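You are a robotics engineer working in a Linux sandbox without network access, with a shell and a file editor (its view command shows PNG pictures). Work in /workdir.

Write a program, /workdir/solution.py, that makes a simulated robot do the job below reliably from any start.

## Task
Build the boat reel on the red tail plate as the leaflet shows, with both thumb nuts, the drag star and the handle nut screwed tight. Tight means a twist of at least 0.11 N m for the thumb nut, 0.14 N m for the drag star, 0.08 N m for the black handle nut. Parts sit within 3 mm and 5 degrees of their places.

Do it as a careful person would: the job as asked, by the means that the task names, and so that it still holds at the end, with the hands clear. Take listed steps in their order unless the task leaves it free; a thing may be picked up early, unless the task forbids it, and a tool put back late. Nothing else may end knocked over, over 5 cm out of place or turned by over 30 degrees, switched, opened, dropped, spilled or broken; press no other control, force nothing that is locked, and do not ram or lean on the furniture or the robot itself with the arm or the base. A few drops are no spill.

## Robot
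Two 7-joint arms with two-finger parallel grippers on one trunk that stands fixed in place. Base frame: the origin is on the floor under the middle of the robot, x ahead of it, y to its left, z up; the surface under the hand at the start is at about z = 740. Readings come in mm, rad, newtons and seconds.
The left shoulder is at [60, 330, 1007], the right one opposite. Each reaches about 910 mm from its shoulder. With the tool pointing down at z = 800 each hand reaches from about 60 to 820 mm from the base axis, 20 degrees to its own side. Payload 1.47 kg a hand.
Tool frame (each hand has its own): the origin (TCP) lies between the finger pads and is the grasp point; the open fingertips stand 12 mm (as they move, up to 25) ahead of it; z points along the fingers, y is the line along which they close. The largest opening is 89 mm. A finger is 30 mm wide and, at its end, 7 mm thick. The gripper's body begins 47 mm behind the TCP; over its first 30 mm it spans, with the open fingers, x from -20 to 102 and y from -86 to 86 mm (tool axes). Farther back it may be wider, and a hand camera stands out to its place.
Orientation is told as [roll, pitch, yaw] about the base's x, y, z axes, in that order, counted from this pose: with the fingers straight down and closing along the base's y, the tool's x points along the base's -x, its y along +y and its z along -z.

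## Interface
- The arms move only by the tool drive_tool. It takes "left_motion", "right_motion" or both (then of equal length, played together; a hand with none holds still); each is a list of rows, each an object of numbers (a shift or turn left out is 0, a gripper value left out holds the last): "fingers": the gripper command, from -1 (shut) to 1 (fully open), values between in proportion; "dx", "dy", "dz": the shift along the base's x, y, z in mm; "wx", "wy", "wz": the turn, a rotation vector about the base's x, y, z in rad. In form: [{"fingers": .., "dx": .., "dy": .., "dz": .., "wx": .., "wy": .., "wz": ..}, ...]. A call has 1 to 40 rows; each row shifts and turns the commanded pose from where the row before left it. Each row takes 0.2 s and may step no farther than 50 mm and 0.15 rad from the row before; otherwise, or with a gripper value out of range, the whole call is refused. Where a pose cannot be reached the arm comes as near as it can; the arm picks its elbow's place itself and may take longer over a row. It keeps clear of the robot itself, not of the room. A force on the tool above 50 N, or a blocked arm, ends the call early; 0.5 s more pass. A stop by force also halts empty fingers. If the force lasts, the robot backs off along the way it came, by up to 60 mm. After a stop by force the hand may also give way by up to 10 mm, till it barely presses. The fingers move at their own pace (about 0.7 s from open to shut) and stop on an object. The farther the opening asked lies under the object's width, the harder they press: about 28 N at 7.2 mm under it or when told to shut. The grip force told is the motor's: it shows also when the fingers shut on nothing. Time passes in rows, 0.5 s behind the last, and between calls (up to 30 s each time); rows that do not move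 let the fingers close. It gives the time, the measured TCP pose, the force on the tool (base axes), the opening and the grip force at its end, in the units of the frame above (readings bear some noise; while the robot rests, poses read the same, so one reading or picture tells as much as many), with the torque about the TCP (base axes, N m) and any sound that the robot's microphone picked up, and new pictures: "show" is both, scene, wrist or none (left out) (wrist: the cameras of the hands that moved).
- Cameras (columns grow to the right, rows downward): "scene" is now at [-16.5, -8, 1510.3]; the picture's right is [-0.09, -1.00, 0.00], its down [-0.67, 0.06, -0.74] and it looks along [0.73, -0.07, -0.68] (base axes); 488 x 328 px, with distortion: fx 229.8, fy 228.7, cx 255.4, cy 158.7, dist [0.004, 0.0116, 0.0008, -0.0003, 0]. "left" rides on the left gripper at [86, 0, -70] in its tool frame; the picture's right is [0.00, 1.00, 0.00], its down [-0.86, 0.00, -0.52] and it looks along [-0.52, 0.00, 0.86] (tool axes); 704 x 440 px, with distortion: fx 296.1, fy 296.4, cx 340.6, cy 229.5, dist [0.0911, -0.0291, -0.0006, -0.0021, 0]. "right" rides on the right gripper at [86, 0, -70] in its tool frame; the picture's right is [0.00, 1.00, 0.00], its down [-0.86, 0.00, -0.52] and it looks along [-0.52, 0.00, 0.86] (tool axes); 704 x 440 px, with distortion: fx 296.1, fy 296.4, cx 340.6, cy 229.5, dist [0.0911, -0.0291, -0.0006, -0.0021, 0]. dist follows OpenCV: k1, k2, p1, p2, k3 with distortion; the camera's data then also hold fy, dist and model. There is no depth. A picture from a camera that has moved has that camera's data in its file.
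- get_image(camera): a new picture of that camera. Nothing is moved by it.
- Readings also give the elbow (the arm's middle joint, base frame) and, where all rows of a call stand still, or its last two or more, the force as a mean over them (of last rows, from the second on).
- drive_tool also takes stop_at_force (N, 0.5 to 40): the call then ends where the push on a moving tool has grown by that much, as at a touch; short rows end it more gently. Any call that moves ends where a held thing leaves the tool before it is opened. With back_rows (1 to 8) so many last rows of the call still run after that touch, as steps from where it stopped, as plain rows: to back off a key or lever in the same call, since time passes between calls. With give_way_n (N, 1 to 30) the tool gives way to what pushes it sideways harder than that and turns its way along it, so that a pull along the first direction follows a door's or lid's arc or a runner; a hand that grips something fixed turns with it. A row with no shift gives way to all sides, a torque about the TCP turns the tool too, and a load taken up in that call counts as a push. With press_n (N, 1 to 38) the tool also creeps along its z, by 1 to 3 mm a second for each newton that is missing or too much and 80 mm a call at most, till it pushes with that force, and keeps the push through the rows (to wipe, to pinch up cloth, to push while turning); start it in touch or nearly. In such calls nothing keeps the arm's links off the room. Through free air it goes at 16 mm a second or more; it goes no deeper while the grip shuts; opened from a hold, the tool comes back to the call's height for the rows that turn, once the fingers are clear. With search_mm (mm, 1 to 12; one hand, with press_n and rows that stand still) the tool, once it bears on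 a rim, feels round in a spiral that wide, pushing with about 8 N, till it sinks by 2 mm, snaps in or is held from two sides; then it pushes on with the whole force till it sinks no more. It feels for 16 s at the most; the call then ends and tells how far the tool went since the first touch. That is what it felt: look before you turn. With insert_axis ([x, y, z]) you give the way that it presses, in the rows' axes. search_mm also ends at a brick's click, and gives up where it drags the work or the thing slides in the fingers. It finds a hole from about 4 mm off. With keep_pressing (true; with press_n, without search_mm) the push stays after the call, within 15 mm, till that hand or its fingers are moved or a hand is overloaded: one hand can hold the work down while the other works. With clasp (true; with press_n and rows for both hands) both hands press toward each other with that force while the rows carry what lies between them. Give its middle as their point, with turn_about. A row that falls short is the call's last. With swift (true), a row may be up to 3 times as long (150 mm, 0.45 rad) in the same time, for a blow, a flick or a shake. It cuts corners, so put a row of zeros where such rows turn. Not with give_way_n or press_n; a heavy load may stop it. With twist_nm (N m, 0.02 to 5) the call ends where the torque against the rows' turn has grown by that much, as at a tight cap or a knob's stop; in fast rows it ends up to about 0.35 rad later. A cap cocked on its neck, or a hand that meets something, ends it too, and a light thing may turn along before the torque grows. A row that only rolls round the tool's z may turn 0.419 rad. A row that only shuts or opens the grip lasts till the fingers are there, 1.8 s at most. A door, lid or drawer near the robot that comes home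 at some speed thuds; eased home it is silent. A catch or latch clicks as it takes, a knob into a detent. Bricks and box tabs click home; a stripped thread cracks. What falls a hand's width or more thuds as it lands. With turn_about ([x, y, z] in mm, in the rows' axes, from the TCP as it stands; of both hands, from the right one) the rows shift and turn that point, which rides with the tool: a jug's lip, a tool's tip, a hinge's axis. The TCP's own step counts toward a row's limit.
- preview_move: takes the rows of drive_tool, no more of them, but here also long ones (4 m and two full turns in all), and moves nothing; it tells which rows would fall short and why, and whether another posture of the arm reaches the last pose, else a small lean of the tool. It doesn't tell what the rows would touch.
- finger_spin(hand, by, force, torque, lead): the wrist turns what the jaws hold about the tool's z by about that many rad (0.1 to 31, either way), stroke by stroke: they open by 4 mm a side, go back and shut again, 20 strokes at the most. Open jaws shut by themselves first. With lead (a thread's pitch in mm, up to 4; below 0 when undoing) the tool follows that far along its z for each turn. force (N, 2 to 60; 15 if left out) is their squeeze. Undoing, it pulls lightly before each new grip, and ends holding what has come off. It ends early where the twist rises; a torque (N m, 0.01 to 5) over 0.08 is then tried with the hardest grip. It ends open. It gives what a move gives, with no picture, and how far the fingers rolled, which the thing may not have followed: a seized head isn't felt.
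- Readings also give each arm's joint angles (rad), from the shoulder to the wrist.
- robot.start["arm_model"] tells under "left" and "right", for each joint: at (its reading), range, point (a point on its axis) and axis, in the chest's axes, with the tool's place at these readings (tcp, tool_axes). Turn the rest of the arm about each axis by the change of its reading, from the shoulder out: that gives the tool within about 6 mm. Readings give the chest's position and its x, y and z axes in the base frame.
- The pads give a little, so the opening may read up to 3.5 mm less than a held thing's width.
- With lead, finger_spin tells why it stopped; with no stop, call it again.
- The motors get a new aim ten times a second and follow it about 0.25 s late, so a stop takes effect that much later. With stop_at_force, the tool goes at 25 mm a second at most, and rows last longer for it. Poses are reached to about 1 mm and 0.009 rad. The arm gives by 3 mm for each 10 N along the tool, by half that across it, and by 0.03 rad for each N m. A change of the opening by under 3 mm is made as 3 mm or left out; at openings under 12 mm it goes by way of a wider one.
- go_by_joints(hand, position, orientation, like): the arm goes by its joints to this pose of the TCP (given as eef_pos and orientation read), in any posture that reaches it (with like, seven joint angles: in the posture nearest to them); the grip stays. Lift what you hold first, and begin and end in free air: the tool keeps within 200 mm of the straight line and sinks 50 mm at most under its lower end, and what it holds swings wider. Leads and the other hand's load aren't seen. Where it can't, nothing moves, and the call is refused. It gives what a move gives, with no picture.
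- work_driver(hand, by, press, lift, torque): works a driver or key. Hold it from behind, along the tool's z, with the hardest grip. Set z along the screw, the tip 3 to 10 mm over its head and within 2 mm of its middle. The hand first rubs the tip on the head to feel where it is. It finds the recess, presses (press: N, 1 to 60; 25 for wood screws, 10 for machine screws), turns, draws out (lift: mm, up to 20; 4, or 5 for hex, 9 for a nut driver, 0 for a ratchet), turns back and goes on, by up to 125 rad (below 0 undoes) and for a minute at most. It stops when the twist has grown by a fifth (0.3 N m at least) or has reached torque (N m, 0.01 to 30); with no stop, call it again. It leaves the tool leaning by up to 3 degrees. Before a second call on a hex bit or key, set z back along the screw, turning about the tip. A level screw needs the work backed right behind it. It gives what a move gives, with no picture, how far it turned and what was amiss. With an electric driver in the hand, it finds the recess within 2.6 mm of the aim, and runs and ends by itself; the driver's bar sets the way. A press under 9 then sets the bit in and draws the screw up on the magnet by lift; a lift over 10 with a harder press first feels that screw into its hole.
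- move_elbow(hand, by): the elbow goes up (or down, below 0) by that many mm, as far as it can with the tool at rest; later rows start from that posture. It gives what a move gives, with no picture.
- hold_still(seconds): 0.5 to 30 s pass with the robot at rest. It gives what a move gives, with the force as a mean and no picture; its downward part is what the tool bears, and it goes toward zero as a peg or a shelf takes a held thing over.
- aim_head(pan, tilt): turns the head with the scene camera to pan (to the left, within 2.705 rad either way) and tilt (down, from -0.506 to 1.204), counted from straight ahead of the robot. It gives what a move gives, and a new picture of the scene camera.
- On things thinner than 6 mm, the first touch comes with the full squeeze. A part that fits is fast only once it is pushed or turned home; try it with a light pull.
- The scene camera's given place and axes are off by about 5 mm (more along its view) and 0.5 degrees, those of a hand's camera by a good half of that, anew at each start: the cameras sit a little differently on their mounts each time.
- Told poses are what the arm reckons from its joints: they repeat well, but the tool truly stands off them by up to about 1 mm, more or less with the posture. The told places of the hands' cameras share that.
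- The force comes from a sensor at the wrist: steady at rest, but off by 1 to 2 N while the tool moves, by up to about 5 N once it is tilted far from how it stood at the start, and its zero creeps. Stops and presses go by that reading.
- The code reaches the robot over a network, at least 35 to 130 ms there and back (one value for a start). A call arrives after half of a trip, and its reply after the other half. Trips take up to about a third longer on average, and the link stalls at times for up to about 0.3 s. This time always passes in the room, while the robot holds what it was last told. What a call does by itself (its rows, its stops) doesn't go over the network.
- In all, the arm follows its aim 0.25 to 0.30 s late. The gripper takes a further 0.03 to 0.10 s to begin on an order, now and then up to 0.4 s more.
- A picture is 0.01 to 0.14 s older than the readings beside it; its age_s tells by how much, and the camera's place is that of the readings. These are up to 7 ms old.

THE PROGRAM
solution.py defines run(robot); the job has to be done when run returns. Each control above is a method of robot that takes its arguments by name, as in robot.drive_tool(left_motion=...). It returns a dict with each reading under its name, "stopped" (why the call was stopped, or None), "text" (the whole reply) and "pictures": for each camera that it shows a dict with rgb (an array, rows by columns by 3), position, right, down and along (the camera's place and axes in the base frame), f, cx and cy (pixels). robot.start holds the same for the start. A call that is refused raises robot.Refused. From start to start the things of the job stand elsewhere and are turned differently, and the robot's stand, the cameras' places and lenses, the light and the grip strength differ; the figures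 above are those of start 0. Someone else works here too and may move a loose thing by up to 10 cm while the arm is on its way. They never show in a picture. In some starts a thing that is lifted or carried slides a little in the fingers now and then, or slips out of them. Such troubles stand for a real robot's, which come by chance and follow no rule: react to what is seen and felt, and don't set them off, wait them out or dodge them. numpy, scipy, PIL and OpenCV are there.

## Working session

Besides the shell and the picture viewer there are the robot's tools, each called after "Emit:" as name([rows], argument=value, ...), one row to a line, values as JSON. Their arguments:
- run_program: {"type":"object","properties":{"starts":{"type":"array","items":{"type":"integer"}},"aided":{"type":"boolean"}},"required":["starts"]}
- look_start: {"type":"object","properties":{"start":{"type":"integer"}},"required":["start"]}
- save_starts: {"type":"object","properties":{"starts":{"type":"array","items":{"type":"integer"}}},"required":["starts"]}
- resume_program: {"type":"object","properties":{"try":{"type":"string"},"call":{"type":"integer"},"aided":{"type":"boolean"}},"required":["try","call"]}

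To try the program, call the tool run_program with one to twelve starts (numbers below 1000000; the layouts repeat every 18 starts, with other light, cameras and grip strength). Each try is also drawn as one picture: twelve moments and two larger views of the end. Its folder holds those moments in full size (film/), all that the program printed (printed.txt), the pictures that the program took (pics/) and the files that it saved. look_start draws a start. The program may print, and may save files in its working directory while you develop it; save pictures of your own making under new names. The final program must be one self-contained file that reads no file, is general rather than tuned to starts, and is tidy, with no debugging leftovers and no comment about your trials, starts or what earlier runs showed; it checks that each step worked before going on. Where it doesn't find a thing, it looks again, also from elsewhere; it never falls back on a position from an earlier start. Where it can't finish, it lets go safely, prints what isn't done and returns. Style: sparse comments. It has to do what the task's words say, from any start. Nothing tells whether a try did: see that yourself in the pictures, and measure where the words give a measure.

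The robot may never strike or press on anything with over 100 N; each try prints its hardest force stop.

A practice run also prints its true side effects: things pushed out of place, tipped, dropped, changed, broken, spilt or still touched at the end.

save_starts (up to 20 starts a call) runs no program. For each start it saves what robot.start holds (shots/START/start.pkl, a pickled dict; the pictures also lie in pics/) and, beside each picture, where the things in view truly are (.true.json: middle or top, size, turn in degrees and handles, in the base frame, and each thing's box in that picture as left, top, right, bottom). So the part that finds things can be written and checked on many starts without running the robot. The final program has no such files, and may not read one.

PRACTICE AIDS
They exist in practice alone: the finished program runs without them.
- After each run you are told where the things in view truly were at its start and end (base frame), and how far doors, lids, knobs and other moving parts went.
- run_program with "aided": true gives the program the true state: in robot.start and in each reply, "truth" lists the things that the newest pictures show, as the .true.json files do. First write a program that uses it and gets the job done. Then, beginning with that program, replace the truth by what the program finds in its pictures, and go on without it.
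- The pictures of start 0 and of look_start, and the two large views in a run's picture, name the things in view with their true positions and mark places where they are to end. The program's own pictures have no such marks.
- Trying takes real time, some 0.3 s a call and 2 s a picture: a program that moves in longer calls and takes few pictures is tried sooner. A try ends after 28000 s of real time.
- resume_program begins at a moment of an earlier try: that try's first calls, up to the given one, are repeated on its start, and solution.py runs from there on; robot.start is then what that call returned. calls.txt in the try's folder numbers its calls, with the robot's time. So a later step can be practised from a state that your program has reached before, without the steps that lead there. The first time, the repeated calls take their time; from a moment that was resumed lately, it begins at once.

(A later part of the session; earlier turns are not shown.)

```bash
cd /workdir; cat src/a_geometry.py src/b_models.py
```

```text
"""Builds the boat reel on its tail plate with two arms, guided by the hand cameras and by touch."""
import copy
import itertools
from collections import namedtuple
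from functools import cached_property, partial

import cv2
import numpy as np
from numpy import pi
from numpy.linalg import inv, norm
from scipy.spatial.transform import Rotation

TABLE = 740.0
BOARD = 12.0
UP = np.array([0.0, 0.0, 1.0])


# ---------------------------------------------------------------- poses

def pose(place=(0, 0, 0), axes=np.eye(3)):
    T = np.eye(4)
    T[:3, :3], T[:3, 3] = axes, place
    return T


def shift(x=0.0, y=0.0, z=0.0):
    return pose((x, y, z))


def turn(x=0.0, y=0.0, z=0.0):
    return pose(axes=cv2.Rodrigues(np.array([x, y, z], float))[0])


def apply(T, points):
    return np.asarray(points) @ T[:3, :3].T + T[:3, 3]


def turn_of(T):
    return Rotation.from_matrix(T[:3, :3]).as_rotvec()


def twist_of(T):
    return np.r_[T[:3, 3], turn_of(T)]


def from_twist(twist):
    return shift(*twist[:3]) @ turn(*twist[3:])


def about(point, T):
    return shift(*point) @ T @ shift(*-np.asarray(point))


def yaw_of(T):
    return np.arctan2(T[1, 0], T[0, 0])


def tilt_of(T):
    return np.arccos(np.clip(T[2, 2], -1, 1))


def wrap(angle):
    return (angle + pi) % (2 * pi) - pi


def ramp(x, zero, one):
    return np.clip((x - zero) / (one - zero), 0, 1)


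def unit(v):
    return v / np.maximum(norm(v, axis=-1, keepdims=True), 1e-9)


# ---------------------------------------------------------------- shapes

STEEL, BRASS, BLACK, RED, CREAM, SLATE, PINE, HOLE = COLOURS = range(8)
DIRECTIONS = np.array([[np.sqrt(1 - z * z) * np.cos(2.4 * i), np.sqrt(1 - z * z) * np.sin(2.4 * i), z]
                       for i, z in enumerate(np.linspace(-0.99, 0.99, 120))])


class Prism:
    """A convex outline (anticlockwise) drawn out from z0 to z1."""

    def __init__(self, outline, z0, z1, colour, T=np.eye(4)):
        a = np.array(outline, float)
        b = np.roll(a, -1, 0)
        n = len(a)
        along = np.c_[unit(b - a), np.zeros(n)]
        out = np.cross(along, UP)
        heights = np.linspace(z0, z1, int((z1 - z0) / 2) + 3)[1:-1]
        edges, skin = [], []
        for i in range(n):
            length = norm(b[i] - a[i])
            count = max(1, round(length / 2))
            for u in (np.arange(count) + 0.5) / count:
                x, y = a[i] + u * (b[i] - a[i])
                edges += [[(x, y, z0), along[i], out[i], -UP], [(x, y, z1), along[i], out[i], UP]]
                skin += [[x, y, z, *out[i], length / count * (z1 - z0) / len(heights)] for z in heights]
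            edges += [[(*a[i], z), UP, out[i - 1], out[i]] for z in heights]
        step = np.clip(np.ptp(a, axis=0).min() / 6, 1, 3)
        grid = np.mgrid[a[:, 0].min() + step / 2:a[:, 0].max():step, a[:, 1].min() + step / 2:a[:, 1].max():step]
        grid = grid.reshape(2, -1).T
        limits = (out[:, :2] * a).sum(1)
        for x, y in grid[(grid @ out[:, :2].T < limits).all(1)]:
            skin += [[x, y, z0, 0, 0, -1, step ** 2], [x, y, z1, 0, 0, 1, step ** 2]]
        R = T[:3, :3]
        skin = np.array(skin)
        self.colour = colour
        self.corners = apply(T, np.r_[np.c_[a, np.full(n, z0)], np.c_[a, np.full(n, z1)]])
        self.normals = np.r_[out, [UP, -UP]] @ R.T
        self.limits = np.r_[limits, z1, -z0] + self.normals @ T[:3, 3]
        self.edges = np.array(edges) @ R.T
        self.edges[:, 0] += T[:3, 3]
        self.skin = np.c_[apply(T, skin[:, :3]), skin[:, 3:6] @ R.T, skin[:, 6]]

    def holds(self, points):
        return (points @ self.normals.T < self.limits).all(1)


def rod(x, y, diameter, z0, z1, colour):
    n = 2 * int(7 + diameter / 4)
    angles = np.arange(n) * 2 * pi / n
    radius = diameter / (1 + np.cos(pi / n))
    return Prism(np.c_[x + radius * np.cos(angles), y + radius * np.sin(angles)], z0, z1, colour)


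def bore(x, y, diameter, z0, z1):
    return rod(x, y, diameter, z0 - 0.05, z1 + 0.05, HOLE)


def block(x0, x1, y0, y1, z0, z1, colour):
    return Prism([(x0, y0), (x1, y0), (x1, y1), (x0, y1)], z0, z1, colour)


class Shape:
    """A union of prisms, with samples of its edges (point, direction, two face normals) and of its skin."""

    def __init__(self, *prisms):
        self.prisms = prisms
        self.normals = np.concatenate([p.normals for p in prisms]).astype(np.float32)
        self.limits = np.concatenate([p.limits for p in prisms]).astype(np.float32)
        self.firsts = np.cumsum([0] + [len(p.limits) for p in prisms[:-1]])
        self.colours = np.array([p.colour for p in prisms])
        self.corners = np.concatenate([p.corners for p in prisms if p.colour != HOLE])
        self.centre = (self.corners.min(0) + self.corners.max(0)) / 2
        self.radius = norm(self.corners - self.centre, axis=1).max()
        edges, skin, owners = [], [], []
        for i, p in enumerate(prisms):
            e, s = p.edges, p.skin
            across = 0.2 * (e[:, 2] - e[:, 3])
            for q in prisms:
                if q is not p:
                    buried = q.holds(e[:, 0] + 0.02 * (e[:, 2] + e[:, 3]))
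                    if q.colour == p.colour:
                        buried |= q.holds(e[:, 0] + across) | q.holds(e[:, 0] - across)
                    e, across = e[~buried], across[~buried]
                    s = s[~q.holds(s[:, :3] + (0.02 if prisms.index(q) > i else -0.02) * s[:, 3:6])]
            edges.append(e)
            owners.append(np.full(len(e), i))
            skin.append(np.c_[s, np.full(len(s), p.colour)])
        mix = np.random.default_rng(0).permutation
        order = mix(sum(map(len, edges)))
        self.edges, self.owners = np.concatenate(edges)[order], np.concatenate(owners)[order]
        self.skin = mix(np.concatenate(skin))
        self.mouths = []
        for p in prisms:
            low, high = p.corners.min(0), p.corners.max(0)
            for z, side in [(low[2], -1), (high[2], 1)] * (p.colour == HOLE):
                middle = np.r_[(low + high)[:2] / 2, z]
                if not any(q.holds(middle[None])[0] for q in prisms if q is not p):
                    self.mouths.append((middle, (high - low)[0] / 2, side))

    @cached_property
    def cloud(self):
        """Points all over the shape, to keep clear of."""
        points = np.r_[self.edges[:, 0], self.skin[:, :3]]
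        cells = np.round(points / (10 if self.radius > 200 else 2))
        return points[np.unique(cells, axis=0, return_index=True)[1]]

    @cached_property
    def patches(self):
        """An even spread of skin samples, and the area that each shows toward each of DIRECTIONS."""
        skin = self.skin[(self.skin[:, 7] != HOLE) | (abs(self.skin[:, 5]) > 0.5)]
        keys = np.c_[skin[:, :3], 0.3 * self.radius * skin[:, 3:6], 99 * (skin[:, 7] == HOLE)]
        gap, owner, chosen = np.full(len(skin), np.inf), np.zeros(len(skin), int), []
        for k in range(220):
            distance = norm(keys - keys[gap.argmax()], axis=1)
            owner[distance < gap], gap = k, np.minimum(gap, distance)
        for k in np.unique(owner):
            group = np.flatnonzero(owner == k)
            chosen.append(group[norm(keys[group] - keys[group].mean(0), axis=1).argmin()])
        area = np.bincount(owner, skin[:, 6] * np.where(skin[:, 7] == HOLE, 3, 1))[owner[chosen]]
        seen = [self.cast(np.eye(4), eye, skin[chosen, :3] - eye)[0] > 0.999 for eye in 1000 * DIRECTIONS]
        return skin[chosen].astype(np.float32), (np.array(seen) * area).astype(np.float32)

    def cast(self, T, eye, rays):
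        """Where each ray (as a share of its length) first meets the shape, and the colour there."""
        depth, colour = np.full(len(rays), np.inf), np.full(len(rays), -1)
        eye, rays = apply(inv(T), eye), rays @ T[:3, :3]
        near = norm(np.cross(unit(rays), self.centre - eye), axis=1) < self.radius
        if near.any():
            rate = self.normals @ rays[near].T.astype(np.float32) + np.float32(1e-9)
            t = (self.limits - self.normals @ eye.astype(np.float32))[:, None] / rate
            enter = np.maximum.reduceat(np.where(rate < 0, t, -np.inf), self.firsts)
            leave = np.minimum.reduceat(np.where(rate > 0, t, np.inf), self.firsts)
            enter[(enter > leave) | (enter < 0)] = np.inf
            depth[near], colour[near] = enter.min(0), self.colours[enter.argmin(0)]
        return depth, np.where(np.isinf(depth), -1, colour)

# ---------------------------------------------------------------- the kit, in mm, each part as it sits in the reel

STUDS = [(-39.0, 0.0), (39.0, 0.0)]
FOOT_RODS = [(-18.0, 34.6), (18.0, 34.6)]
SHAFT = (0.0, -23.0)

JIG = Shape(block(-69.7, 69.7, -69.7, 69.7, 0.5, 11.4, SLATE),
            *[rod(s * x, y, 9.3, 11.4, 22.7, CREAM) for x, y in [(37.2, 37.4), (45.4, -26.1), (11.6, -54.8)]
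              for s in (-1, 1)])
TAIL = Shape(rod(0, 0, 94, 2, 13.6, RED), block(-5.9, 5.9, -58.8, -46, 2, 9, STEEL),
             rod(0, -40, 11, 13.6, 57.6, STEEL), rod(0, 0, 4.3, 13.6, 75.6, STEEL),
             *[rod(*p, 4.5, 13.6, 89.4, STEEL) for p in STUDS], *[rod(*p, 4.3, 13.6, 65, STEEL) for p in FOOT_RODS])
SPOOL = Shape(rod(0, 0, 58.4, 0.5, 2, STEEL), rod(0, 0, 50.6, 2, 40.5, BRASS), rod(0, 0, 58.4, 40.5, 42, STEEL),
              bore(0, 0, 7, 0.5, 42))
FOOT = Shape(rod(-18, 0, 10.6, 0, 44, STEEL), rod(18, 0, 10.6, 0, 44, STEEL), block(-17, 17, 4, 8.5, 4, 40, STEEL),
             Prism([(-38, 18), (-28, 14.8), (-12, 13), (12, 13), (28, 14.8), (38, 18),
                    (38, 26), (28, 29.2), (12, 31), (-12, 31), (-28, 29.2), (-38, 26)], -11.5, -8.5, STEEL, turn(x=pi / 2)),
             bore(-18, 0, 5.1, 0, 44), bore(18, 0, 5.1, 0, 44))
PILLAR = Shape(rod(0, 0, 11.8, 0, 43.7, STEEL), bore(0, 0, 5.1, 0, 43.7))
BRIDGE = Shape(rod(0, 0, 94, 0.8, 3.6, STEEL), rod(*SHAFT, 7.5, 3.6, 48, STEEL), rod(*SHAFT, 5.5, 48, 69, STEEL),
               *[bore(*p, 4.8, 0.8, 3.6) for p in [(0, 0)] + STUDS + FOOT_RODS])
PINION = Shape(rod(0, 0, 13.4, 0, 12, STEEL), bore(0, 0, 4.8, 0, 12))
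GEAR = Shape(rod(0, 0, 31.6, 0, 8, BRASS), bore(0, 0, 8, 0, 8))
WASHER = Shape(rod(0, 0, 26.8, 0.3, 2.6, BLACK), bore(0, 0, 8, 0.3, 2.6))
SPACER = Shape(rod(0, 0, 24.2, 0, 2, BRASS), rod(0, 0, 14.2, 2, 21, BRASS), bore(0, 0, 8, 0, 21))
COVER = Shape(rod(0, 0, 93.6, 0, 19.6, RED), rod(*SHAFT, 24.3, 19.6, 28.5, RED), rod(0, 3.7, 16.4, 19.6, 30, STEEL),
              bore(*SHAFT, 15, 0, 28.5), *[bore(*p, 4.8, 0, 19.6) for p in STUDS])
THUMB_NUT = Shape(rod(0, 0, 17.6, 0, 9.5, BRASS), bore(0, 0, 4.9, 0, 9.5))
STAR = Shape(*[Prism([(0, -5.5), (27.5, -2.9), (27.5, 2.9), (0, 5.5)], 0.3, 8.7, STEEL, turn(z=0.4 * pi * k))
               for k in range(5)], rod(0, 0, 18.6, 0.3, 8.7, STEEL), bore(0, 0, 8, 0.3, 8.7))
CRANK = Shape(rod(0, 0, 16, 0, 10.4, STEEL), rod(28, 0, 18, 0, 11, STEEL), block(-55, 28, -5.2, 5.2, 0, 4.6, STEEL),
              rod(-51, 0, 17, 6, 33.5, CREAM), bore(0, 0, 6, 0, 10.4))
CAP_NUT = Shape(rod(0, 0, 17.3, 0, 12, BLACK), rod(0, 0, 12.5, 12, 14.8, BLACK), bore(0, 0, 5.8, 0, 5))
STAND = Shape(JIG.prisms[0], rod(0, 0, 94, 14, 25.6, RED))
LEAFLET = Shape(Prism([(-76, 0), (76, 0), (0, 265)], -210, 210, CREAM, turn(x=pi / 2)))
LEAFLET_ROOM = Shape(Prism([(-81, 0), (95, 0), (10, 300), (-5, 300)], -216, 216, CREAM, turn(x=pi / 2)))


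def plank(pegs, top):
    return Shape(block(-100, 100, -135, 135, 0, BOARD, PINE), *[rod(*p, 4.5, BOARD, top, PINE) for p in pegs])


PLANKS = {1: plank([(47, -19), (47, -85), (-32, 93), (-70, 93), (-70, 27), (-68, -13)], 36),
          -1: plank([(58, -15), (-68, 53), (-68, -3), (-68, -53), (-68, -103)], 23)}


Thread = namedtuple("Thread", "pitch travel least twist")     # least: the twist asked for; twist: the one aimed at


class Part:
    """A part, its seat on the tail plate and the line along its z where the pads may bear."""

    def __init__(self, name, shape, seat, tip, grip, width, closing=None, spins=0, flips=False, thread=None):
        self.name, self.shape, self.seat = name, shape, shift(*seat)
        self.tip = tip              # height of the rod's tip that it goes over
        self.grip = grip            # x, y, lowest z, highest z
        self.width = width
        self.closing = closing      # directions that it may be gripped along; None for any
        self.spins = spins          # how many turns about z look alike; 0 for all
        self.flips = flips          # whether either end may be up
        self.thread = thread
        self.pace = 2 * pi / len(closing) if spins == 5 else 0.01     # the turn from one grip on it to the next
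        self.blind = len(shape.mouths) == 1
        self.settles = 0 if spins == 1 else np.degrees(np.arctan2(width / 2, shape.centre[2])) * 0.6
        self.flip = about(shape.centre, turn(y=pi))
        self.pose = None

    def grip_frame(self, closing):
        """The frame on the grip line whose y is this closing direction; a star is held by two of its tips."""
        frame = shift(*self.grip[:2]) @ turn(z=closing - pi / 2)
        return frame @ shift(x=6.5 * np.sin(5 * closing)) if self.shape is STAR else frame

    def alike(self, A, B):
        """Whether two poses are much the same but for the part's symmetries."""
        if norm(apply(A, self.shape.centre) - apply(B, self.shape.centre)) > 5:
            return False
        T = inv(A) @ B
        if self.flips and T[2, 2] < 0:
            T = T @ self.flip
        return tilt_of(T) < 0.3 and (not self.spins or abs(wrap(yaw_of(T) * self.spins)) < 0.3 * self.spins)


def kit():
    star_sides = pi / 2 + pi / 5 * np.arange(10)
    return [Part("spool", SPOOL, (0, 0, 14), 76, (0, 0, 28, 42), 58, flips=True),
            Part("foot", FOOT, (0, 34.6, 14), 65, (0, 0, 0, 44), 46.6, [0, pi], 1, True),
            *[Part("pillar", PILLAR, (*p, 14), 90, (0, 0, 0, 44), 12, flips=True) for p in STUDS[::-1]],
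            Part("bridge plate", BRIDGE, (0, 0, 58), 90, (*SHAFT, 8, 46), 7.5, spins=1),
            Part("pinion", PINION, (0, 0, 62), 76, (0, 0, 0, 12), 13.4, flips=True),
            Part("main gear", GEAR, (*SHAFT, 62), 127, (0, 0, 0, 8), 32, flips=True),
            Part("drag washer", WASHER, (*SHAFT, 70), 127, (0, 0, 0, 3), 27, flips=True),
            Part("spacer", SPACER, (*SHAFT, 73), 127, (0, 0, 5, 21), 14.2),
            Part("side cover", COVER, (0, 0, 62), 127, (*SHAFT, 20, 29), 24.5, spins=1),
            *[Part("thumb nut", THUMB_NUT, (*p, 82), 90, (0, 0, 0, 9.5), 18, flips=True, thread=Thread(0.75, 4.7, 0.11, 0.14))
              for p in STUDS[::-1]],
            Part("drag star", STAR, (*SHAFT, 94), 127, (0, 0, 0, 9), 54, star_sides, 5, True,
                 Thread(1.2, 7.5, 0.14, 0.2)),
            Part("crank", CRANK, (*SHAFT, 106), 127, (0, 0, 2, 11), 16, [pi / 2, -pi / 2], 1),
            Part("handle nut", CAP_NUT, (*SHAFT, 117), 127, (0, 0, 0, 12), 17.6, thread=Thread(1.0, 8.5, 0.08, 0.12))]
```

```bash
cd /workdir; cat src/e_arms.py src/g_bench.py
```

```text
# ---------------------------------------------------------------- the arms

DOWN = turn(y=pi)
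EYE = np.array([86.0, 0.0, -70.0])


def tool_pose(place, lean, yaw):
    return shift(*place) @ turn(*lean) @ turn(z=yaw) @ DOWN


def lean_and_yaw(T):
    axis = np.cross(-UP, T[:3, 2])
    lean = unit(axis) * np.arctan2(norm(axis), -T[2, 2])
    return lean, yaw_of(turn(*-lean) @ T @ DOWN)


def line(A, B, step, swing=0.1, winding=None):
    """Poses from just after A to B."""
    (lean_a, yaw_a), (lean_b, yaw_b) = lean_and_yaw(A), lean_and_yaw(B)
    yaw = wrap(yaw_b - yaw_a) if winding is None else winding
    count = int(max(norm(B[:3, 3] - A[:3, 3]) / step, (norm(lean_b - lean_a) + abs(yaw)) / swing)) + 1
    return [tool_pose(A[:3, 3] + u * (B - A)[:3, 3], lean_a + u * (lean_b - lean_a), yaw_a + u * yaw)
            for u in np.arange(1, count + 1) / count]


class Hand:
    """The room that a hand takes up between two openings, as boxes in its frame, mirrored in y."""

    def __init__(self, narrow, wide):
        a, b, tip = narrow / 2, wide / 2, tip_of(narrow)
        boxes = np.array([(-15, 15, a, b + 7, tip - 40, tip),
                          (-11, 11, a + 7, b + 13.5, tip - 42, tip - 6),
                          (-19, 19, a + 2, b + 26, tip - 58, tip - 39),
                          (-19, 19, min(a + 2, 10), min(b + 45, 86), -80, tip - 53),
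                          (-21, 21, 0, 45, -77, -47),
                          (-35, 35, 0, 52, -150, -77),
                          (-58, 0, 0, 19, -150, -76),
                          (0, 112, 0, 22, -130, -50),
                          (-55, 55, 0, 55, -300, -150)])
        spans = boxes.reshape(-1, 3, 2).transpose(1, 0, 2).astype(np.float32)
        self.middles, self.halves = spans.mean(2, keepdims=True), np.diff(spans) / 2
        self.corners = np.array([(x, s * y, z) for box in boxes for s in (-1, 1)
                                 for x, y, z in itertools.product(*box.reshape(3, 2))])

    def gap(self, points):
        """The least gap, up to 15 mm, to points given as rows of x, y and z."""
        x, y, z = points.astype(np.float32)
        y = abs(y)
        near = (y < 100) & (z < 40) & (abs(x - 27) < 100)
        outside = np.maximum(abs(np.array([x[near], y[near], z[near]])[:, None] - self.middles) - self.halves, 0)
        return np.sqrt(np.square(outside).sum(0).min(initial=225))


class Arm:
    def __init__(self, name, reply):
        self.name, self.side = name, 1 if name == "left" else -1
        self.shoulder = np.array([60, 330 * self.side, 1007])
        self.home = tool_pose((540, 460 * self.side, 980), np.zeros(3), pi)
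        self.camera = Camera(reply["pictures"][name])
        self.read(reply)
        self.aim, self.held, self.grip = self.tool, None, None

    def read(self, reply):
        axes = Rotation.from_euler("xyz", reply[self.name + "_orientation"]).as_matrix()
        self.tool = pose(reply[self.name + "_eef_pos"], axes) @ DOWN
        self.opening = reply[self.name + "_gripper_width"]
        self.force = np.array(reply[self.name + "_wrist_force"])
        self.joints = np.array(reply[self.name + "_joint angles"])

    def trim(self):
        """Corrects the aim by where the free hand stands."""
        error = twist_of(inv(self.aim) @ self.tool)
        self.aim = self.aim @ from_twist(error * (1 if norm(error[:3]) > 2 or norm(error[3:]) > 0.015 else 0.35))

    def wrist(self, T):
        """For poses of the tool: the wrist's middle, the forearm's direction and that from the wrist to the tool."""
        along = T[..., :3, 2]
        flange = T[..., :3, 3] - 247 * along
        forearm = unit(flange - self.shoulder)
        for _ in range(2):
            offset = unit(forearm - along * (forearm * along).sum(-1, keepdims=True))
            middle = flange - 76 * offset
            span = norm(middle - self.shoulder, axis=-1, keepdims=True)
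            straight = (middle - self.shoulder) / span
            cosine = np.clip((span ** 2 + 352 ** 2 - 297 ** 2) / (2 * 352 * span), -1, 1)
            forearm = straight * cosine - unit(UP - straight * straight[..., 2:]) * np.sqrt(1 - cosine ** 2)
        return middle, forearm, offset

    def posture(self, T):
        """For poses of the tool: how far the wrist is from the shoulder, its roll and its bend."""
        middle, forearm, offset = self.wrist(T)
        roll = np.arctan2((forearm * T[..., :3, 1]).sum(-1), (forearm * T[..., :3, 0]).sum(-1))
        outward = (offset * unit((middle - self.shoulder) * [1, 1, 0])).sum(-1)
        bend = np.arccos(np.clip((forearm * T[..., :3, 2]).sum(-1), -1, 1)) * (outward > 0.2)
        return norm(middle - self.shoulder, axis=-1), roll, bend

    def strain(self, T):
        """A cost for poses of the tool, endless where they are out of reach."""
        span, roll, bend = self.posture(T)
        cost = ramp(span, 590, 640) ** 2 + ramp(span, 330, 220) + (roll / 2.2) ** 4 + 2 * ramp(bend, 0.8, 0.45)
        return np.where((span < 641) & (span > 220) & (abs(roll) < 2.3) & (bend > 0.45), cost, np.inf)

    def winding(self, goal):
        """The turn about the vertical that leads to the goal without passing the wrist's stop."""
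        yaw = lean_and_yaw(goal)[1] - lean_and_yaw(self.aim)[1]
        roll = self.posture(goal)[1] - self.side * self.joints[6]
        return roll + wrap(yaw - roll)


class Rig:
    """The robot, with both arms' readings and aims kept up to date."""

    def __init__(self, robot):
        self.robot = robot
        self.arms = [Arm(name, robot.start) for name in ("left", "right")]
        self.stopped, self.views = None, []

    def take(self, reply):
        self.stopped = reply["stopped"]
        for arm in self.arms:
            arm.read(reply)
        self.views = [View(arm.camera, reply["pictures"][arm.name], arm.tool, arm.opening)
                      for arm in self.arms if arm.name in reply["pictures"]]

    def drive(self, paths, opening=None, look=False, **options):
        """Plays the arms' paths together. Returns whether they ran to their end."""
        length = max(map(len, paths.values()))
        for first in range(0, length, 40):
            last = min(first + 40, length)
            for arm, path in paths.items():
                rows = []
                for i in range(first, last):
                    T = path[min(i, len(path) - 1)]
                    step = np.r_[T[:3, 3] - arm.aim[:3, 3], turn_of(T @ inv(arm.aim))]
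                    rows.append(dict(zip(("dx", "dy", "dz", "wx", "wy", "wz"), step.round(6).tolist())))
                    arm.aim = T
                if opening is not None:
                    rows[0]["fingers"] = float(np.clip(opening / 44.4 - 1, -1, 1))
                options[arm.name + "_motion"] = rows
            self.take(self.robot.drive_tool(show="wrist" if look and last == length else "none", **options))
            if self.stopped:
                for arm in paths:
                    arm.aim = arm.tool
                return False
        return True

    def fly(self, paths, opening=None, look=False):
        """Plays paths through free air."""
        if not self.drive({arm: path + path[-1:] for arm, path in paths.items()}, opening, look, swift=True):
            return False
        for arm in paths:
            arm.trim()
        return True

    def slide(self, arm, goal, step, force=None, **options):
        """Goes straight to the goal, or till the tool meets this force."""
        if force:
            options["stop_at_force"] = force
        return self.drive({arm: line(arm.aim, goal, step)}, **options)

    def fingers(self, arm, opening):
        self.drive({arm: [arm.aim]}, opening)

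    def unwind(self, arm):
        """Brings an arm home in its usual posture."""
        try:
            self.take(self.robot.go_by_joints(hand=arm.name, position=arm.home[:3, 3].tolist(), orientation=[0, 0, pi],
                                              like=[-0.23, 0.2, 0, 1.8, 0, 1.2, -0.2]))
            arm.aim = arm.tool
        except self.robot.Refused:
            self.fly({arm: line(arm.aim, arm.home, 50, 0.3, arm.winding(arm.home))})

# ---------------------------------------------------------------- the bench

NEAR_ROWS = [(540, 0), (600, 0.35), (660, 0.5)]


class Stuck(Exception):
    """A step can't be done."""


class Bench(Rig):
    """The robot with what it knows of the table: it finds the things and moves its hands among them."""

    def __init__(self, robot):
        super().__init__(robot)
        self.rng = np.random.default_rng(0)
        self.parts, self.built = kit(), []
        self.jig = self.tail = self.leaflet = self.busy = None
        self.planks, self.area = [], ([330, -540], [900, 540])

    def things(self, but=None):
        return [(JIG, self.jig), (TAIL, self.tail), (LEAFLET_ROOM, self.leaflet),
                *[(p.shape, p.pose) for p in self.parts if p is not but and p.pose is not None]]

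    def blockers(self, but=None):
        return self.things(but) + self.planks

    def room(self, but=None):
        jig, *things = self.things(but)
        room = Room([jig, *self.planks], things)
        if not self.planks:
            room.heights[:] = 95
        return room

    def choice(self):
        """The arms, each with the cost of bringing it in."""
        return [(arm, 0.7 * (arm is not self.busy)) for arm in self.arms]

    # ------------------------------------------------------------ moving

    def go(self, arm, goal, opening=None, look=False):
        """Takes a hand to the goal through free air, with the other out of the way. Returns whether it got there."""
        if self.busy is not arm:
            self.retire()
        self.busy = arm
        for attempt in range(3):
            path = route(arm, goal, self.room(), opening or arm.opening)
            if path and self.fly({arm: path}, opening, look):
                error = twist_of(inv(goal) @ arm.tool)
                if norm(error[:3]) < 3 and norm(error[3:]) < 0.03:
                    return True
            if arm.held and abs(arm.opening - arm.held.width) > 4:
                break
            if attempt == 1 or not path:
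                self.retire()
                self.busy = arm
        return False

    def retire(self):
        """Sends the working arm home."""
        arm, self.busy = self.busy, None
        if arm:
            path = route(arm, arm.home, self.room(), arm.opening)
            self.fly({arm: path or line(arm.aim, shift(-30, 0, 100) @ arm.aim, 30)})
            if not path or abs(arm.joints[2]) > 0.9 or norm((arm.tool - arm.home)[:3, 3]) > 5:
                self.unwind(arm)

    def view(self, point, distance, views, arms=None, but=None):
        """Adds a view of this point from a new side."""
        eyes = [view.eye for view in views]
        for _ in range(3):
            arm, T = viewpoint(arms or self.choice(), point, distance, self.room(), self.blockers(but), eyes, self.rng)
            if arm and self.go(arm, T, 89, look=True):
                return views.extend(self.views)
            eyes += [apply(T, EYE)] if arm else []
            distance += 30

    # ------------------------------------------------------------ finding

    def sweep(self, rows, aside=0):
        """Views of the table from above, by both hands, from rows given as the cameras' x and lean."""
        self.retire()
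        views = []
        for i, (x, lean) in enumerate(rows):
            for ys in [(420, 80), (250, 250), (80, 420)][::1 if i % 2 == 0 else -1]:
                paths = {}
                for arm, y in zip(self.arms, ys):
                    T = tool_pose((0, 0, 0), (0, -lean, 0), pi)
                    T = shift(*[x, arm.side * y + aside, 1000] - apply(T, EYE)) @ T
                    paths[arm] = line(arm.aim, T, 55, 0.3, arm.winding(T))
                self.fly(paths, 13, look=True)
                views += self.views
        return views

    def clear_hands(self):
        self.fly({arm: line(arm.aim, shift(-60, 0, 40) @ arm.aim, 55) for arm in self.arms})
        self.fly({arm: line(arm.aim, arm.home, 55, 0.3, arm.winding(arm.home)) for arm in self.arms}, 89)
        for arm in self.arms:
            if abs(arm.joints[2]) > 0.9:
                self.unwind(arm)

    def survey(self):
        """Finds the jig, the leaflet, the boards and the parts, and sets the cameras right on the way."""
        for arm in self.arms:
            self.unwind(arm)
        for aside in (0, 45, -45):
            views = self.sweep(NEAR_ROWS, aside)
            for arm in self.arms:
                arm.camera.balance([view for view in views[:6] if view.camera is arm.camera])
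            stand = find_fixture(STAND, SLATE, Sight(views, self.area), self.rng)
            if stand is not None:
                views += self.sweep([(stand[0, 3] + 115, 0.5)], aside)
            self.clear_hands()
            if stand is not None and self.find_fixtures(stand, views):
                return identify(self.parts, Sight(views, self.area, self.things()), self.rng)
        raise Stuck("the jig with the tail plate, its boards and the leaflet can't be found")

    def find_fixtures(self, stand, views):
        place = stand[:3, 3]
        self.area, self.planks = (place[:2] - [345, 620], place[:2] + [330, 620]), []
        near = [view for view, _ in Sight(views, self.area).of(place, 70, 6)]
        self.jig = max((stand @ T for T in yaws(4)), key=lambda T: edge_fit(JIG, T, near)[0])
        self.tail = self.jig @ shift(z=BOARD)
        self.leaflet = find_fixture(LEAFLET, CREAM, Sight(views, self.area, self.things()[:2]), self.rng)
        if self.leaflet is None:
            return False
        close = []
        for arm in self.arms:
            own = []
            for _ in range(4):
                self.view(place + 40 * UP, 180, own, [(arm, 0)], TAIL)
            close += own
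        self.jig, self.tail = calibrate(close, [(JIG, self.jig, [3, 3, 0.3, 0.003, 0.003, 0.02]),
                                                (TAIL, self.tail, [3, 3, 0.3, 0.003, 0.003, 0.03])])
        for view in views:
            view.place()
        if edge_fit(TAIL, self.tail, close, [(JIG, self.jig)])[0] < 0.4:
            return False
        sight = Sight(views, self.area, self.things())
        self.planks = [(shape, find_fixture(shape, PINE, sight, self.rng, side)) for side, shape in PLANKS.items()]
        return all(T is not None for _, T in self.planks)

    def find(self, part):
        """Makes sure of a loose part's pose, searching the whole table again where it has to."""
        for aside in (45, -45, 20, -20, 0):
            if part.pose is None:
                views = self.sweep([*NEAR_ROWS, (self.jig[0, 3] + 115, 0.5)], aside)
                self.clear_hands()
                loose = [p for p in self.parts if p not in self.built]
                for p in loose:
                    p.pose = None
                identify(loose, Sight(views, self.area, self.things()), self.rng)
            if part.pose is not None and self.inspect(part):
                return
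        raise Stuck(f"the {part.name} can't be found")

    def inspect(self, part):
        """Looks closely at where a part should lie. Where it isn't there, looks for it in the same pictures."""
        middle, views = apply(part.pose, part.shape.centre), []
        for count in range(1, 5):
            self.view(middle, 130 + part.shape.radius, views, but=part)
            if count < 2:
                continue
            shown = Sight(views, self.area, self.things(part)).of(middle, part.shape.radius)
            places = middle + self.rng.normal(size=(2400, 3)) * 4
            found = matches(part, shown, places, self.blockers(part), self.rng, 2) if len(shown) > 1 else []
            best = next((match for match in found if match.sound), None)
            if best and (count > 2 or best.upright and not part.blind):
                part.pose = best.pose
                return True
            if not best and len(shown) > 2:
                break
        part.pose = None
        self.update(views)
        return False

    def update(self, views):
        """Forgets the loose parts that these views speak against, and looks in them for all that are missing."""
        loose = [p for p in self.parts if p not in self.built]
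        for part in loose:
            if part.pose is not None and self.absent(part, views):
                part.pose = None
        identify(loose, Sight(views, self.area, self.things()), self.rng)

    def absent(self, part, views):
        T = refine(part.shape, part.pose, views, [2, 2, 0.5, 0.01, 0.01, 0.03], self.blockers(part), (4,))
        share, count = edge_fit(part.shape, T, views, self.blockers(part))
        return share < 0.3 and count > 15

    def refit_reel(self, views, load=()):
        """Follows the tail plate, which has some play in the jig."""
        riders = [(p.shape, p.pose) for p in self.built if p.shape in (SPOOL, BRIDGE, COVER)]
        others = [(p.shape, p.pose) for p in self.built if p.shape not in (SPOOL, BRIDGE, COVER)]
        back = level(TAIL, self.tail, self.jig[2, 3] + BOARD) @ inv(self.tail)
        T = refine(TAIL, back @ self.tail, views, [1, 1, 0.5, 0.001, 0.001, 0.012], [(JIG, self.jig), *others, *load],
                   (5, 3), riders=[(shape, back @ P) for shape, P in riders])
        for part in self.built:
            part.pose = T @ inv(self.tail) @ part.pose
        self.tail = T

    def free_spot(self, part):
        """A place on the table that both hands reach, with room round it."""
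        spots = np.mgrid[390:500:15, -200:201:20, TABLE:TABLE + 1].reshape(3, -1).T
        cloud = self.room(part).cloud[::3, :2]
        gaps = np.array([norm(cloud - spot[:2], axis=1).min() for spot in spots])
        return spots[np.argmax(np.minimum(gaps, 60 + part.shape.radius) - 0.1 * norm(spots[:, :2] - [450, 0], axis=1))]
```

```bash
cd /workdir; cat src/f_plans.py; cat dev/wrap.py
```

```text
# ---------------------------------------------------------------- planning

BACK = 55.0     # how far a hand stands back along its fingers before a grasp and after a release
SPARE = 9.0     # how much wider than a part the fingers open


class Room:
    """What a hand must keep clear of: the table, the slabs on it and the points of all other things."""

    def __init__(self, slabs, things):
        self.heights = np.zeros((1600, 1300), np.uint8)
        for shape, T in slabs:
            outline = apply(T, shape.prisms[0].corners)[:, :2] + [0, 800]
            cv2.fillConvexPoly(self.heights, cv2.convexHull(np.rint(outline).astype(np.int32)), int(BOARD))
        cloud = np.concatenate([apply(T, shape.edges[:, 0]) for shape, T in slabs]
                               + [apply(T, shape.cloud) for shape, T in things])
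        self.cloud = cloud[np.argsort(cloud[:, 2])]

    def near(self, point, radius):
        room = copy.copy(self)
        room.cloud = self.cloud[norm(self.cloud[:, :2] - point[:2], axis=1) < radius]
        return room

    def above_ground(self, points):
        u, v = np.clip(points[..., 0], 0, 1299).astype(int), np.clip(points[..., 1] + 800, 0, 1599).astype(int)
        return (points[..., 2] - TABLE - self.heights[v, u]).min(-1)

    def gap(self, arm, T, hand):
        corners = apply(T, hand.corners)
        gap = self.above_ground(corners)
        points = self.cloud[np.searchsorted(self.cloud[:, 2], corners[:, 2].min() - 15):]
        if T[2, 2] > -0.9:
            wrist = arm.wrist(T)[0]
            gap = min(gap, wrist[2] - TABLE - 85, norm(points - wrist, axis=1).min(initial=99) - 70)
        return min(gap, hand.gap(T[:3, :3].T @ (points - T[:3, 3]).T)) if gap > 0 else gap

    def gap_to(self, shape, T):
        """The gap to the box round a carried shape."""
        corners = apply(T, shape.corners)
        points = apply(inv(T), self.cloud[np.searchsorted(self.cloud[:, 2], corners[:, 2].min() - 15):])
        outside = np.maximum(abs(points - shape.centre) - np.ptp(shape.corners, axis=0) / 2, 0)
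        return min(self.above_ground(corners), norm(outside, axis=1).min(initial=99))


def route(arm, goal, room, opening):
    """A clear path that rises, crosses and sinks to the goal; None if there is none."""
    hand, yaw = Hand(min(opening, arm.opening), max(opening, arm.opening)), arm.winding(goal)
    step, swing = (40, 0.2) if arm.held else (55, 0.3)

    def clear(poses, margin, load):
        span, _, bend = arm.posture(np.array(poses))
        return (span < 646).all() and (bend > 0.25).all() and all(
            room.gap(arm, T, hand) > margin and (not load or room.gap_to(load.shape, T @ arm.grip) > margin)
            for T in poses[::-1])

    def lowest(T):
        load = [apply(T @ arm.grip, arm.held.shape.corners)] if arm.held else []
        return np.concatenate([apply(T, hand.corners), *load])[:, 2].min()

    rises = (0, 15, 35, 60, 100, 150)
    for margin, low in ((12, norm((goal - arm.aim)[:2, 3]) > 20), (5, False)):
        for first, last, detour in sorted(itertools.product(rises, rises, (0, 70, 150)), key=sum):
            A, B = shift(z=first) @ arm.aim, shift(z=last) @ goal
            middle = shift(x=-detour) @ line(A, B, 2, 0.02, yaw)[len(line(A, B, 2, 0.02, yaw)) // 2]
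            half = yaw / 2 + wrap(lean_and_yaw(middle)[1] - lean_and_yaw(A)[1] - yaw / 2)
            legs = [(A, middle, half), (middle, B, yaw - half)] if detour else [(A, B, yaw)]
            if low and min(lowest(A), lowest(B)) < TABLE + 62:
                continue
            if (clear([A, B], margin, arm.held) and clear(line(B, goal, 15), 0.3, None)
                    and clear([T for P, Q, a in legs for T in line(P, Q, 15, 0.1, a)], margin, arm.held)):
                path = [T for P, Q, a in legs for T in line(P, Q, step, swing, a)]
                return ((line(arm.aim, A, step) + [A] if first else []) + path
                        + ([B] + line(B, goal, step) if last else []))
    return None


def viewpoint(arms, point, distance, room, things, eyes, rng):
    """An arm and a pose from which its camera sees the point well, and not from where these eyes did."""
    count = 3000
    axes = attitudes(count, 0.75, rng) @ DOWN[:3, :3]
    pitch, aside = rng.uniform(0.1, 0.7, count), rng.normal(size=count) * 0.2
    sight = unit(np.c_[-np.sin(pitch), aside, np.cos(pitch)])
    away = rng.uniform(distance, distance + 110, count)
    tools = np.tile(np.eye(4), (count, 1, 1))
    tools[:, :3, :3] = axes
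    tools[:, :3, 3] = point - np.einsum("nij,nj->ni", axes, EYE + sight * away[:, None])
    sight = np.einsum("nij,nj->ni", axes, sight)
    cost = (away - distance) / 50 + 2 * abs(aside) + 2 * abs(np.arccos(-sight[:, 2]) - 0.6) + 3 * (1 + axes[:, 2, 2])
    cost += sum(4 * ramp(norm(sight - unit(point - eye), axis=1), 0.9, 0) for eye in eyes)
    options = [(c, arm, i) for arm, extra in arms for i, c in enumerate(
        cost + extra + arm.strain(tools) + 0.15 * abs(arm.posture(tools)[1] - arm.side * arm.joints[6])) if c < np.inf]
    best, hand = (np.inf, None, None), Hand(89, 89)
    for cost, arm, i in sorted(options, key=lambda option: option[0])[:600]:
        if cost < best[0] and room.gap(arm, tools[i], hand) > 14:
            eye = apply(tools[i], EYE)
            rays = point + 8 * DIRECTIONS[::12] - eye
            for shape, T in things:
                cost += 4 * (shape.cast(T, eye, rays)[0] < (0.95 if PINE in shape.colours else 9)).mean()
            best = min(best, (cost, arm, tools[i]), key=lambda option: option[0])
    return best[1:]


def holds(part, pitches, slack=12):
    """The tool's poses about a part's grip line, with that line within slack of the pads' middle, and their costs."""
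    low, high = part.grip[2:]
    heights = np.arange(low - 12, high + 12, 1 if high - low < 15 else 2.5)
    pitch, aside, height = (a.ravel() for a in np.meshgrid(pitches, np.arange(-21, 22, 3), heights))
    z = np.linspace(low, high, 30) - height[:, None]
    sine, cosine = np.sin(pitch)[:, None], np.cos(pitch)[:, None]
    across, deep = -aside[:, None] * cosine - z * sine, -aside[:, None] * sine + z * cosine
    covered = (abs(across) <= slack) & (deep > 0.3) & (deep < 36)
    length, wanted = covered.mean(1) * (high - low), min(high - low, 14)
    middle = (across * covered).sum(1) / np.maximum(covered.sum(1), 1)
    shallow = ramp((deep * covered).max(1), 5, 1)
    cost = 5 * ramp(length, wanted, 0) ** 2 - 0.02 * length + (middle / 10) ** 2 + shallow
    good = length > 0.38 * wanted
    tools = np.tile(np.eye(4), (good.sum(), 1, 1))
    tools[:, :3, :3] = Rotation.from_rotvec(pitch[good, None] * [0, 1, 0]).as_matrix()
    tools[:, 0, 3], tools[:, 2, 3] = aside[good], height[good]
    return tools @ DOWN @ shift(z=-tip_of(part.width)), cost[good], pitch[good]


def tightness(gap):
    return 3 * ramp(gap, 3.5, 0) ** 2 if gap > 0.6 else np.inf


def way_cost(arm, T, room, hand, back=True):
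    """The cost of the hand's gaps in this pose and on the way back along its fingers."""
    cost = tightness(room.gap(arm, T, hand))
    for distance in (BACK / 2, BACK) * back:
        if cost < np.inf:
            cost = max(cost, tightness(room.gap(arm, T @ shift(z=-distance), hand)))
    return cost


class Plan:
    """The grasp is the tool's pose in the part's frame; the goal is the part's pose at its release."""

    def __init__(self, cost, arm, start, grasp, goal, parks):
        self.cost, self.arm, self.start, self.grasp, self.goal, self.parks = cost, arm, start, grasp, goal, parks


def yaws(count):
    return np.array([turn(z=2 * pi * k / count) for k in range(count)])


def to_seat(part, seat, room, arm, start, grasp, limit):
    """The cheapest way to seat a part that is held so: cost and goal."""
    hand, rise = Hand(part.width, part.width + SPARE), shift(z=part.tip - part.seat[2, 3] + 8)
    goals = seat[None] if part.spins == 1 else seat @ yaws(24)
    strokes = [turn(z=-a) for a in ((0, 0.8, 1.6) if part.thread else (0,))]
    tools = goals @ grasp
    strain = np.max([arm.strain(P) for P in (rise @ tools, tools @ shift(z=-BACK * (not part.thread)),
                                             *[goals @ S @ grasp for S in strokes])], axis=0)
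    drops = [d for d in (0, 3, 7, 12, 20) if d == 0 or not part.thread and d < rise[2, 3] - 20]
    best = limit, None
    for i, drop in sorted(itertools.product(range(len(goals)), drops), key=lambda o: strain[o[0]] + o[1] / 4):
        cost, goal = strain[i] + drop / 4, shift(z=drop) @ goals[i]
        if cost >= best[0] - 0.1:
            break
        for S in strokes:
            if cost < best[0]:
                cost += way_cost(arm, goal @ S @ grasp, room, hand, not part.thread) / len(strokes)
        if cost < best[0]:
            best = cost, goal
    return best


def to_table(part, spot, room, arm, start, grasp, limit=np.inf):
    """The cheapest way to set a part down that is held so, upright if it can be: cost and goal."""
    hand, shape = Hand(part.width, part.width + SPARE), part.shape
    pivot = apply(grasp, (0, 1, 0)) - grasp[:3, 3]
    rests = [(a / 20, a) for a in (0, 10, 20, 30) if a <= part.settles]
    if tilt_of(start) > 2.2:
        rests += [(5, 90), (6, 102), (7.5, 112)]
    elif tilt_of(start) > 1:
        rests += [(12, 90), (14, 78)]
    best = limit, None
    for (extra, angle), sign in itertools.product(rests, (1, -1)):
        T = turn(*sign * np.radians(angle) * pivot)
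        if (T @ grasp)[2, 2] > -0.45 or angle == 0 and sign < 0:
            continue
        T = shift(*-apply(T, shape.centre)[:2], -apply(T, shape.corners)[:, 2].min()) @ T
        drop = max(0, 1.5 - apply(T @ grasp, hand.corners)[:, 2].min())
        goals = shift(*spot[:2], TABLE + drop) @ yaws(16) @ T
        costs = extra + (drop / 3) ** 2 + arm.strain(goals @ grasp) + arm.strain(shift(z=60) @ goals @ grasp)
        for i in np.argsort(costs)[:5] if drop < 7 else ():
            if costs[i] < best[0] and way_cost(arm, goals[i] @ grasp, room, hand) < np.inf:
                best = costs[i], goals[i]
    return best


def plan_move(part, arms, room, destination, pitches, shunned, limit):
    """The cheapest grasp that suits both where the part lies and one of the destination's goals."""
    hand, options, known = Hand(part.width, part.width + SPARE + 3), [], {}
    local, hold_costs, pitch = holds(part, pitches)
    starts = [part.pose, part.pose @ part.flip] if part.flips and tilt_of(part.pose) > 1 else [part.pose]
    closings = np.arange(24) * pi / 12 if part.closing is None else part.closing
    for (arm, extra), start, closing in itertools.product(arms, starts, closings):
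        frame = part.grip_frame(closing)
        chosen = np.flatnonzero((start @ frame)[2, :3] @ local[:, :3, 2].T < -0.45)
        tools = start @ frame @ local[chosen]
        lean = np.arccos(-tools[:, 2, 2].clip(-1, 1))
        ground = room.above_ground(hand.corners[::2] @ tools[:, :3, :3].transpose(0, 2, 1) + tools[:, None, :3, 3])
        cost = hold_costs[chosen] + extra + 1.5 * lean + np.maximum(arm.strain(tools), arm.strain(tools @ shift(z=-BACK)))
        cost += np.where(np.isfinite(arm.strain(shift(z=35) @ tools)) & (ground > 0.6), 0, np.inf)
        cost += sum(2 * ramp(norm(tools[:, :3, 1] - T[:3, 1], axis=1), 0.6, 0) for T in shunned)
        options += [(c + 0.5 * min(abs(pitch[i]), 1), arm, start, frame, i, closing)
                    for c, i in zip(cost, chosen) if c < limit]
    around, best = room.near(part.pose[:3, 3], 300), None
    options.sort(key=lambda option: option[0])
    for cost, arm, start, frame, i, closing in options[:1500] + options[1500::1 + len(options) // 5000]:
        key = arm, i, id(start), closing * bool(part.spins)
        if cost >= limit:
            break
        if cost + known.get(key, (0,))[0] >= limit:
            continue
        grasp, left = frame @ local[i], limit - cost
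        own = apply(inv(grasp), part.shape.cloud)
        cost += tightness(hand.gap(own[(abs(own[:, 1]) > part.width / 2 + 1.2) | (own[:, 2] < -30)].T))
        if cost < limit:
            cost += way_cost(arm, start @ grasp, around, hand)
        if cost < limit:
            if key not in known:
                more, goal = destination(arm, start, grasp, left)
                known[key] = (np.inf, None) if goal is None else (more, goal @ grasp)
            if cost + known[key][0] < limit:
                limit = cost + known[key][0] - 0.15
                best = Plan(limit, arm, start, grasp, known[key][1] @ inv(grasp), False)
    return best


def plan_strokes(part, seat, arms, room):
    """How to turn a nut on its rod: the arm, the grasp, and the nut's yaws that a stroke runs from and to."""
    hand, turns = Hand(part.width, part.width + SPARE), yaws(48)
    local, costs, pitch = holds(part, np.radians(np.arange(-24, 25, 4)), 4)
    costs, best = costs + 4 * abs(pitch), (np.inf,)
    for i, (arm, extra) in itertools.product(np.argsort(costs), arms):
        if costs[i] + extra + 2.2 >= best[0]:
            continue
        tools = seat @ turns @ local[i]
        fine = np.isfinite(arm.strain(tools) + arm.strain(shift(z=9) @ tools))
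        gaps = np.zeros(48)
        for k in np.flatnonzero(fine) if fine.sum() > 7 else ():
            gaps[k] = room.gap(arm, tools[k], hand)
        for first in np.flatnonzero((gaps > 1.8) & (np.roll(gaps, 1) <= 1.8)):
            run = np.roll(gaps, -first)
            count = min(np.argmin(run > 1.8), 31)
            cost = costs[i] + extra + 45 / count + tightness(np.median(run[:count]))
            if count > 7 and cost < best[0]:
                best = cost, arm, local[i], (first + count - 1) * pi / 24, first * pi / 24
    return best[1:]
"""Dev wrapper: logs calls and internal steps, checkpoints the Job, supports resume."""
import sys,os,pickle,time,json,traceback,shutil
for k in ('OMP_NUM_THREADS','OPENBLAS_NUM_THREADS'): os.environ[k]='1'
sys.path.insert(0,'/workdir/dev')
import numpy as np, cv2
cv2.setNumThreads(1)
import sol
from sol import *
from rec import Rec
np.set_printoptions(precision=1,suppress=True,linewidth=220)
TN={'spool':'yellow spool','foot':'reel foot','pillar':'frame pillar','bridge plate':'bridge plate','pinion':'steel pinion','main gear':'brass main gear','drag washer':'black drag washer','spacer':'brass spacer','side cover':'red side cover','thumb nut':'thumb nut','drag star':'drag star','crank':'crank handle','handle nut':'black handle nut'}
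R=None; TRUTH=[[]]; JOB=[None]
def note(*a): R.note('#',*a)
def f(v,d=1): return ' '.join('%.*f'%(d,a) for a in np.ravel(v))
def terr(p,T):
    if T is None: return 'None'
    c=apply(T,p.shape.centre); s='[%s] t%.0f y%.0f'%(f(c),np.degrees(tilt_of(T)),np.degrees(yaw_of(T)))
    ts=[t for t in TRUTH[0] if t['name']==TN[p.name]]
    if not ts: return s
    t=min(ts,key=lambda t:norm(t['centre']-c))
    return s+' TRUE d[%s] t%d y%d z%.0f'%(f(t['centre']-c),t['tilt'],np.degrees(wrap(np.radians(t['yaw']+(0 if p.spins==5 else 90)))),t['foot_top_z'][0])
def desc(arm,T):
    l,y=lean_and_yaw(T); sp,ro,be=arm.posture(T); return '[%s ln%.0f sp%.0f ro%.1f]'%(f(T[:3,3],0),np.degrees(norm(l)),sp,ro)
def state(j):
    ix=lambda p:None if p is None else j.parts.index(p)
    d={k:v for k,v in j.__dict__.items() if k not in('robot','parts','built','planks','arms','busy','views','rng')}
    return dict(d=d,poses=[p.pose for p in j.parts],built=[ix(p) for p in j.built],planks=[T for _,T in j.planks],busy=j.busy and j.busy.name,rng=j.rng,
        arms=[dict(aim=a.aim,fix=a.camera.fix,white=a.camera.white,held=ix(a.held),grip=a.grip) for a in j.arms])
def restore(j,s):
    j.__dict__.update(s['d']); j.rng=s['rng']
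    for p,T in zip(j.parts,s['poses']): p.pose=T
    j.built=[j.parts[i] for i in s['built']]; j.planks=list(zip(PLANKS.values(),s['planks']))
    for a,t in zip(j.arms,s['arms']):
        a.aim,a.grip=t['aim'],t['grip']; a.camera.fix,a.camera.white=t['fix'],t['white']; a.held=None if t['held'] is None else j.parts[t['held']]
        if a.name==s['busy']: j.busy=a
def hook(cls,name,after=None,before=None):
    if not hasattr(cls,name): return
    g=getattr(cls,name)
    def h(*a,**k):
        b=before(*a,**k) if before else None; t=time.process_time()
        r=g(*a,**k)
        if after:
            try: after(r,b,time.process_time()-t,*a,**k)
            except Exception: note('hook error',name,traceback.format_exc())
        return r
    setattr(cls,name,h)
def ck(j,p):
    R.tag=p.name.replace(' ','_'); pickle.dump(state(j),open('ck%d.pkl'%R.n,'wb')); note('FIT',p.name,'call',R.n)
    if len(j.built)>=STOP[0]: raise Stuck('dev stop')
STOP=[99]
def take(j,reply):
    if reply.get('pictures') and 'truth' in reply: TRUTH[0]=reply['truth']
    if 'out of reach' in reply['text']: note('REACH',[f(a.joints,2) for a in j.arms if a is j.busy])
def tail_err(j):
    ts=[t for t in TRUTH[0] if t['name']=='tail plate']
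    return '[%s] y%.1f'%(f(j.tail[:3,3]),np.degrees(yaw_of(j.tail)))+(' TRUE %s y%d z%d'%(f(np.array(ts[0]['centre'][:2])+[0,6],0),ts[0]['yaw']+90,ts[0]['foot_top_z'][0]) if ts else '')
hook(Job,'fit',before=ck)
hook(Rig,'take',before=take)
hook(Job,'survey',lambda r,b,t,j:[note('SURVEY %.0fs'%t,tail_err(j),*[f(a.camera.fix*[1,1,1,1e3,1e3,1e3,1e3]) for a in j.arms])]+[note('  ',p.name,terr(p,p.pose)) for p in j.parts])
hook(Job,'inspect',lambda r,b,t,j,p:note('INSPECT %.0fs'%t,p.name,r,terr(p,p.pose)))
hook(Job,'plan',lambda P,b,t,j,p,*a:note('PLAN NONE') if not P else note('PLAN %.0fs'%t,p.name,P.arm.name,'PARK' if P.parks else '','c%.1f'%P.cost,desc(P.arm,P.start@P.grasp),desc(P.arm,P.goal@P.grasp),'goal z%.0f t%.0f'%(P.goal[2,3],np.degrees(tilt_of(P.goal))),'tipz %.1f'%apply(P.grasp,(0,0,tip_of(p.width)))[2]))
hook(Job,'pick',lambda r,b,t,j,p,P:note('PICK',r))
hook(Job,'go',lambda r,b,t,j,a,T,*x,**k:r or note('GO FAILED',desc(a,T),f(a.joints,2)))
hook(Job,'refit_grip',lambda r,b,t,j,a,*x:note('GRIP moved',f(twist_of(inv(b)@a.grip)*[1,1,1,57,57,57]),'e%.2f n%.0f'%edge_fit(a.held.shape,a.tool@a.grip,j.views),terr(a.held,a.tool@a.grip)),lambda j,a,*x:a.grip)
hook(Job,'refit_reel',lambda r,b,t,j,*x:note('REEL',tail_err(j)))
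hook(Job,'insert',lambda r,b,t,j,a,L:note('INSERT',r,a.held and 'h%.1f'%(inv(j.tail@a.held.seat)@a.tool@a.grip)[2,3]))
hook(Job,'height_on_rod',lambda r,b,t,j,p:note('HEIGHT',r,terr(p,p.pose)))
hook(Job,'screw',lambda r,b,t,j,p,*a:note('SCREWED',terr(p,p.pose)))
hook(Job,'bites',lambda r,b,t,j,a,w,o:note('BITES',r,'w%.1f'%w,o))
hook(Job,'stroke',lambda r,b,t,j,a,ax,an,st,*x,**k:note('stroke %.2f/%.2f'%(r,an),st,k.get('twist_nm',''),'STOP' if j.stopped else '',f(ax[:2]),'F',f(a.force)))
hook(sol,'plan_strokes',lambda S,b,t,p,seat,*a:note('STROKES',S and (S[0].name,'%.0f deg'%np.degrees(S[2]-S[3]),desc(S[0],seat@turn(z=S[2])@S[1]))))
def main(robot,ckpt=None,stop=99):
    global R
    shutil.copy('/workdir/dev/sol.py','sol_used.py'); STOP[0]=stop
    R=Rec(robot,int(ckpt.split('/ck')[1]) if ckpt else 0)
    if ckpt:
        R.start={**robot.start,'pictures':pickle.load(open('/workdir/shots/0/start.pkl','rb'))['pictures']}
        hook(Job,'__init__',lambda r,b,t,j,*a:restore(j,pickle.load(open('/workdir/runs/%s.pkl'%ckpt,'rb'))))
    try: sol.run(R)
    except Exception: note(traceback.format_exc()); print(traceback.format_exc()[-600:])
    note('END cpu %.0f'%time.process_time())
```

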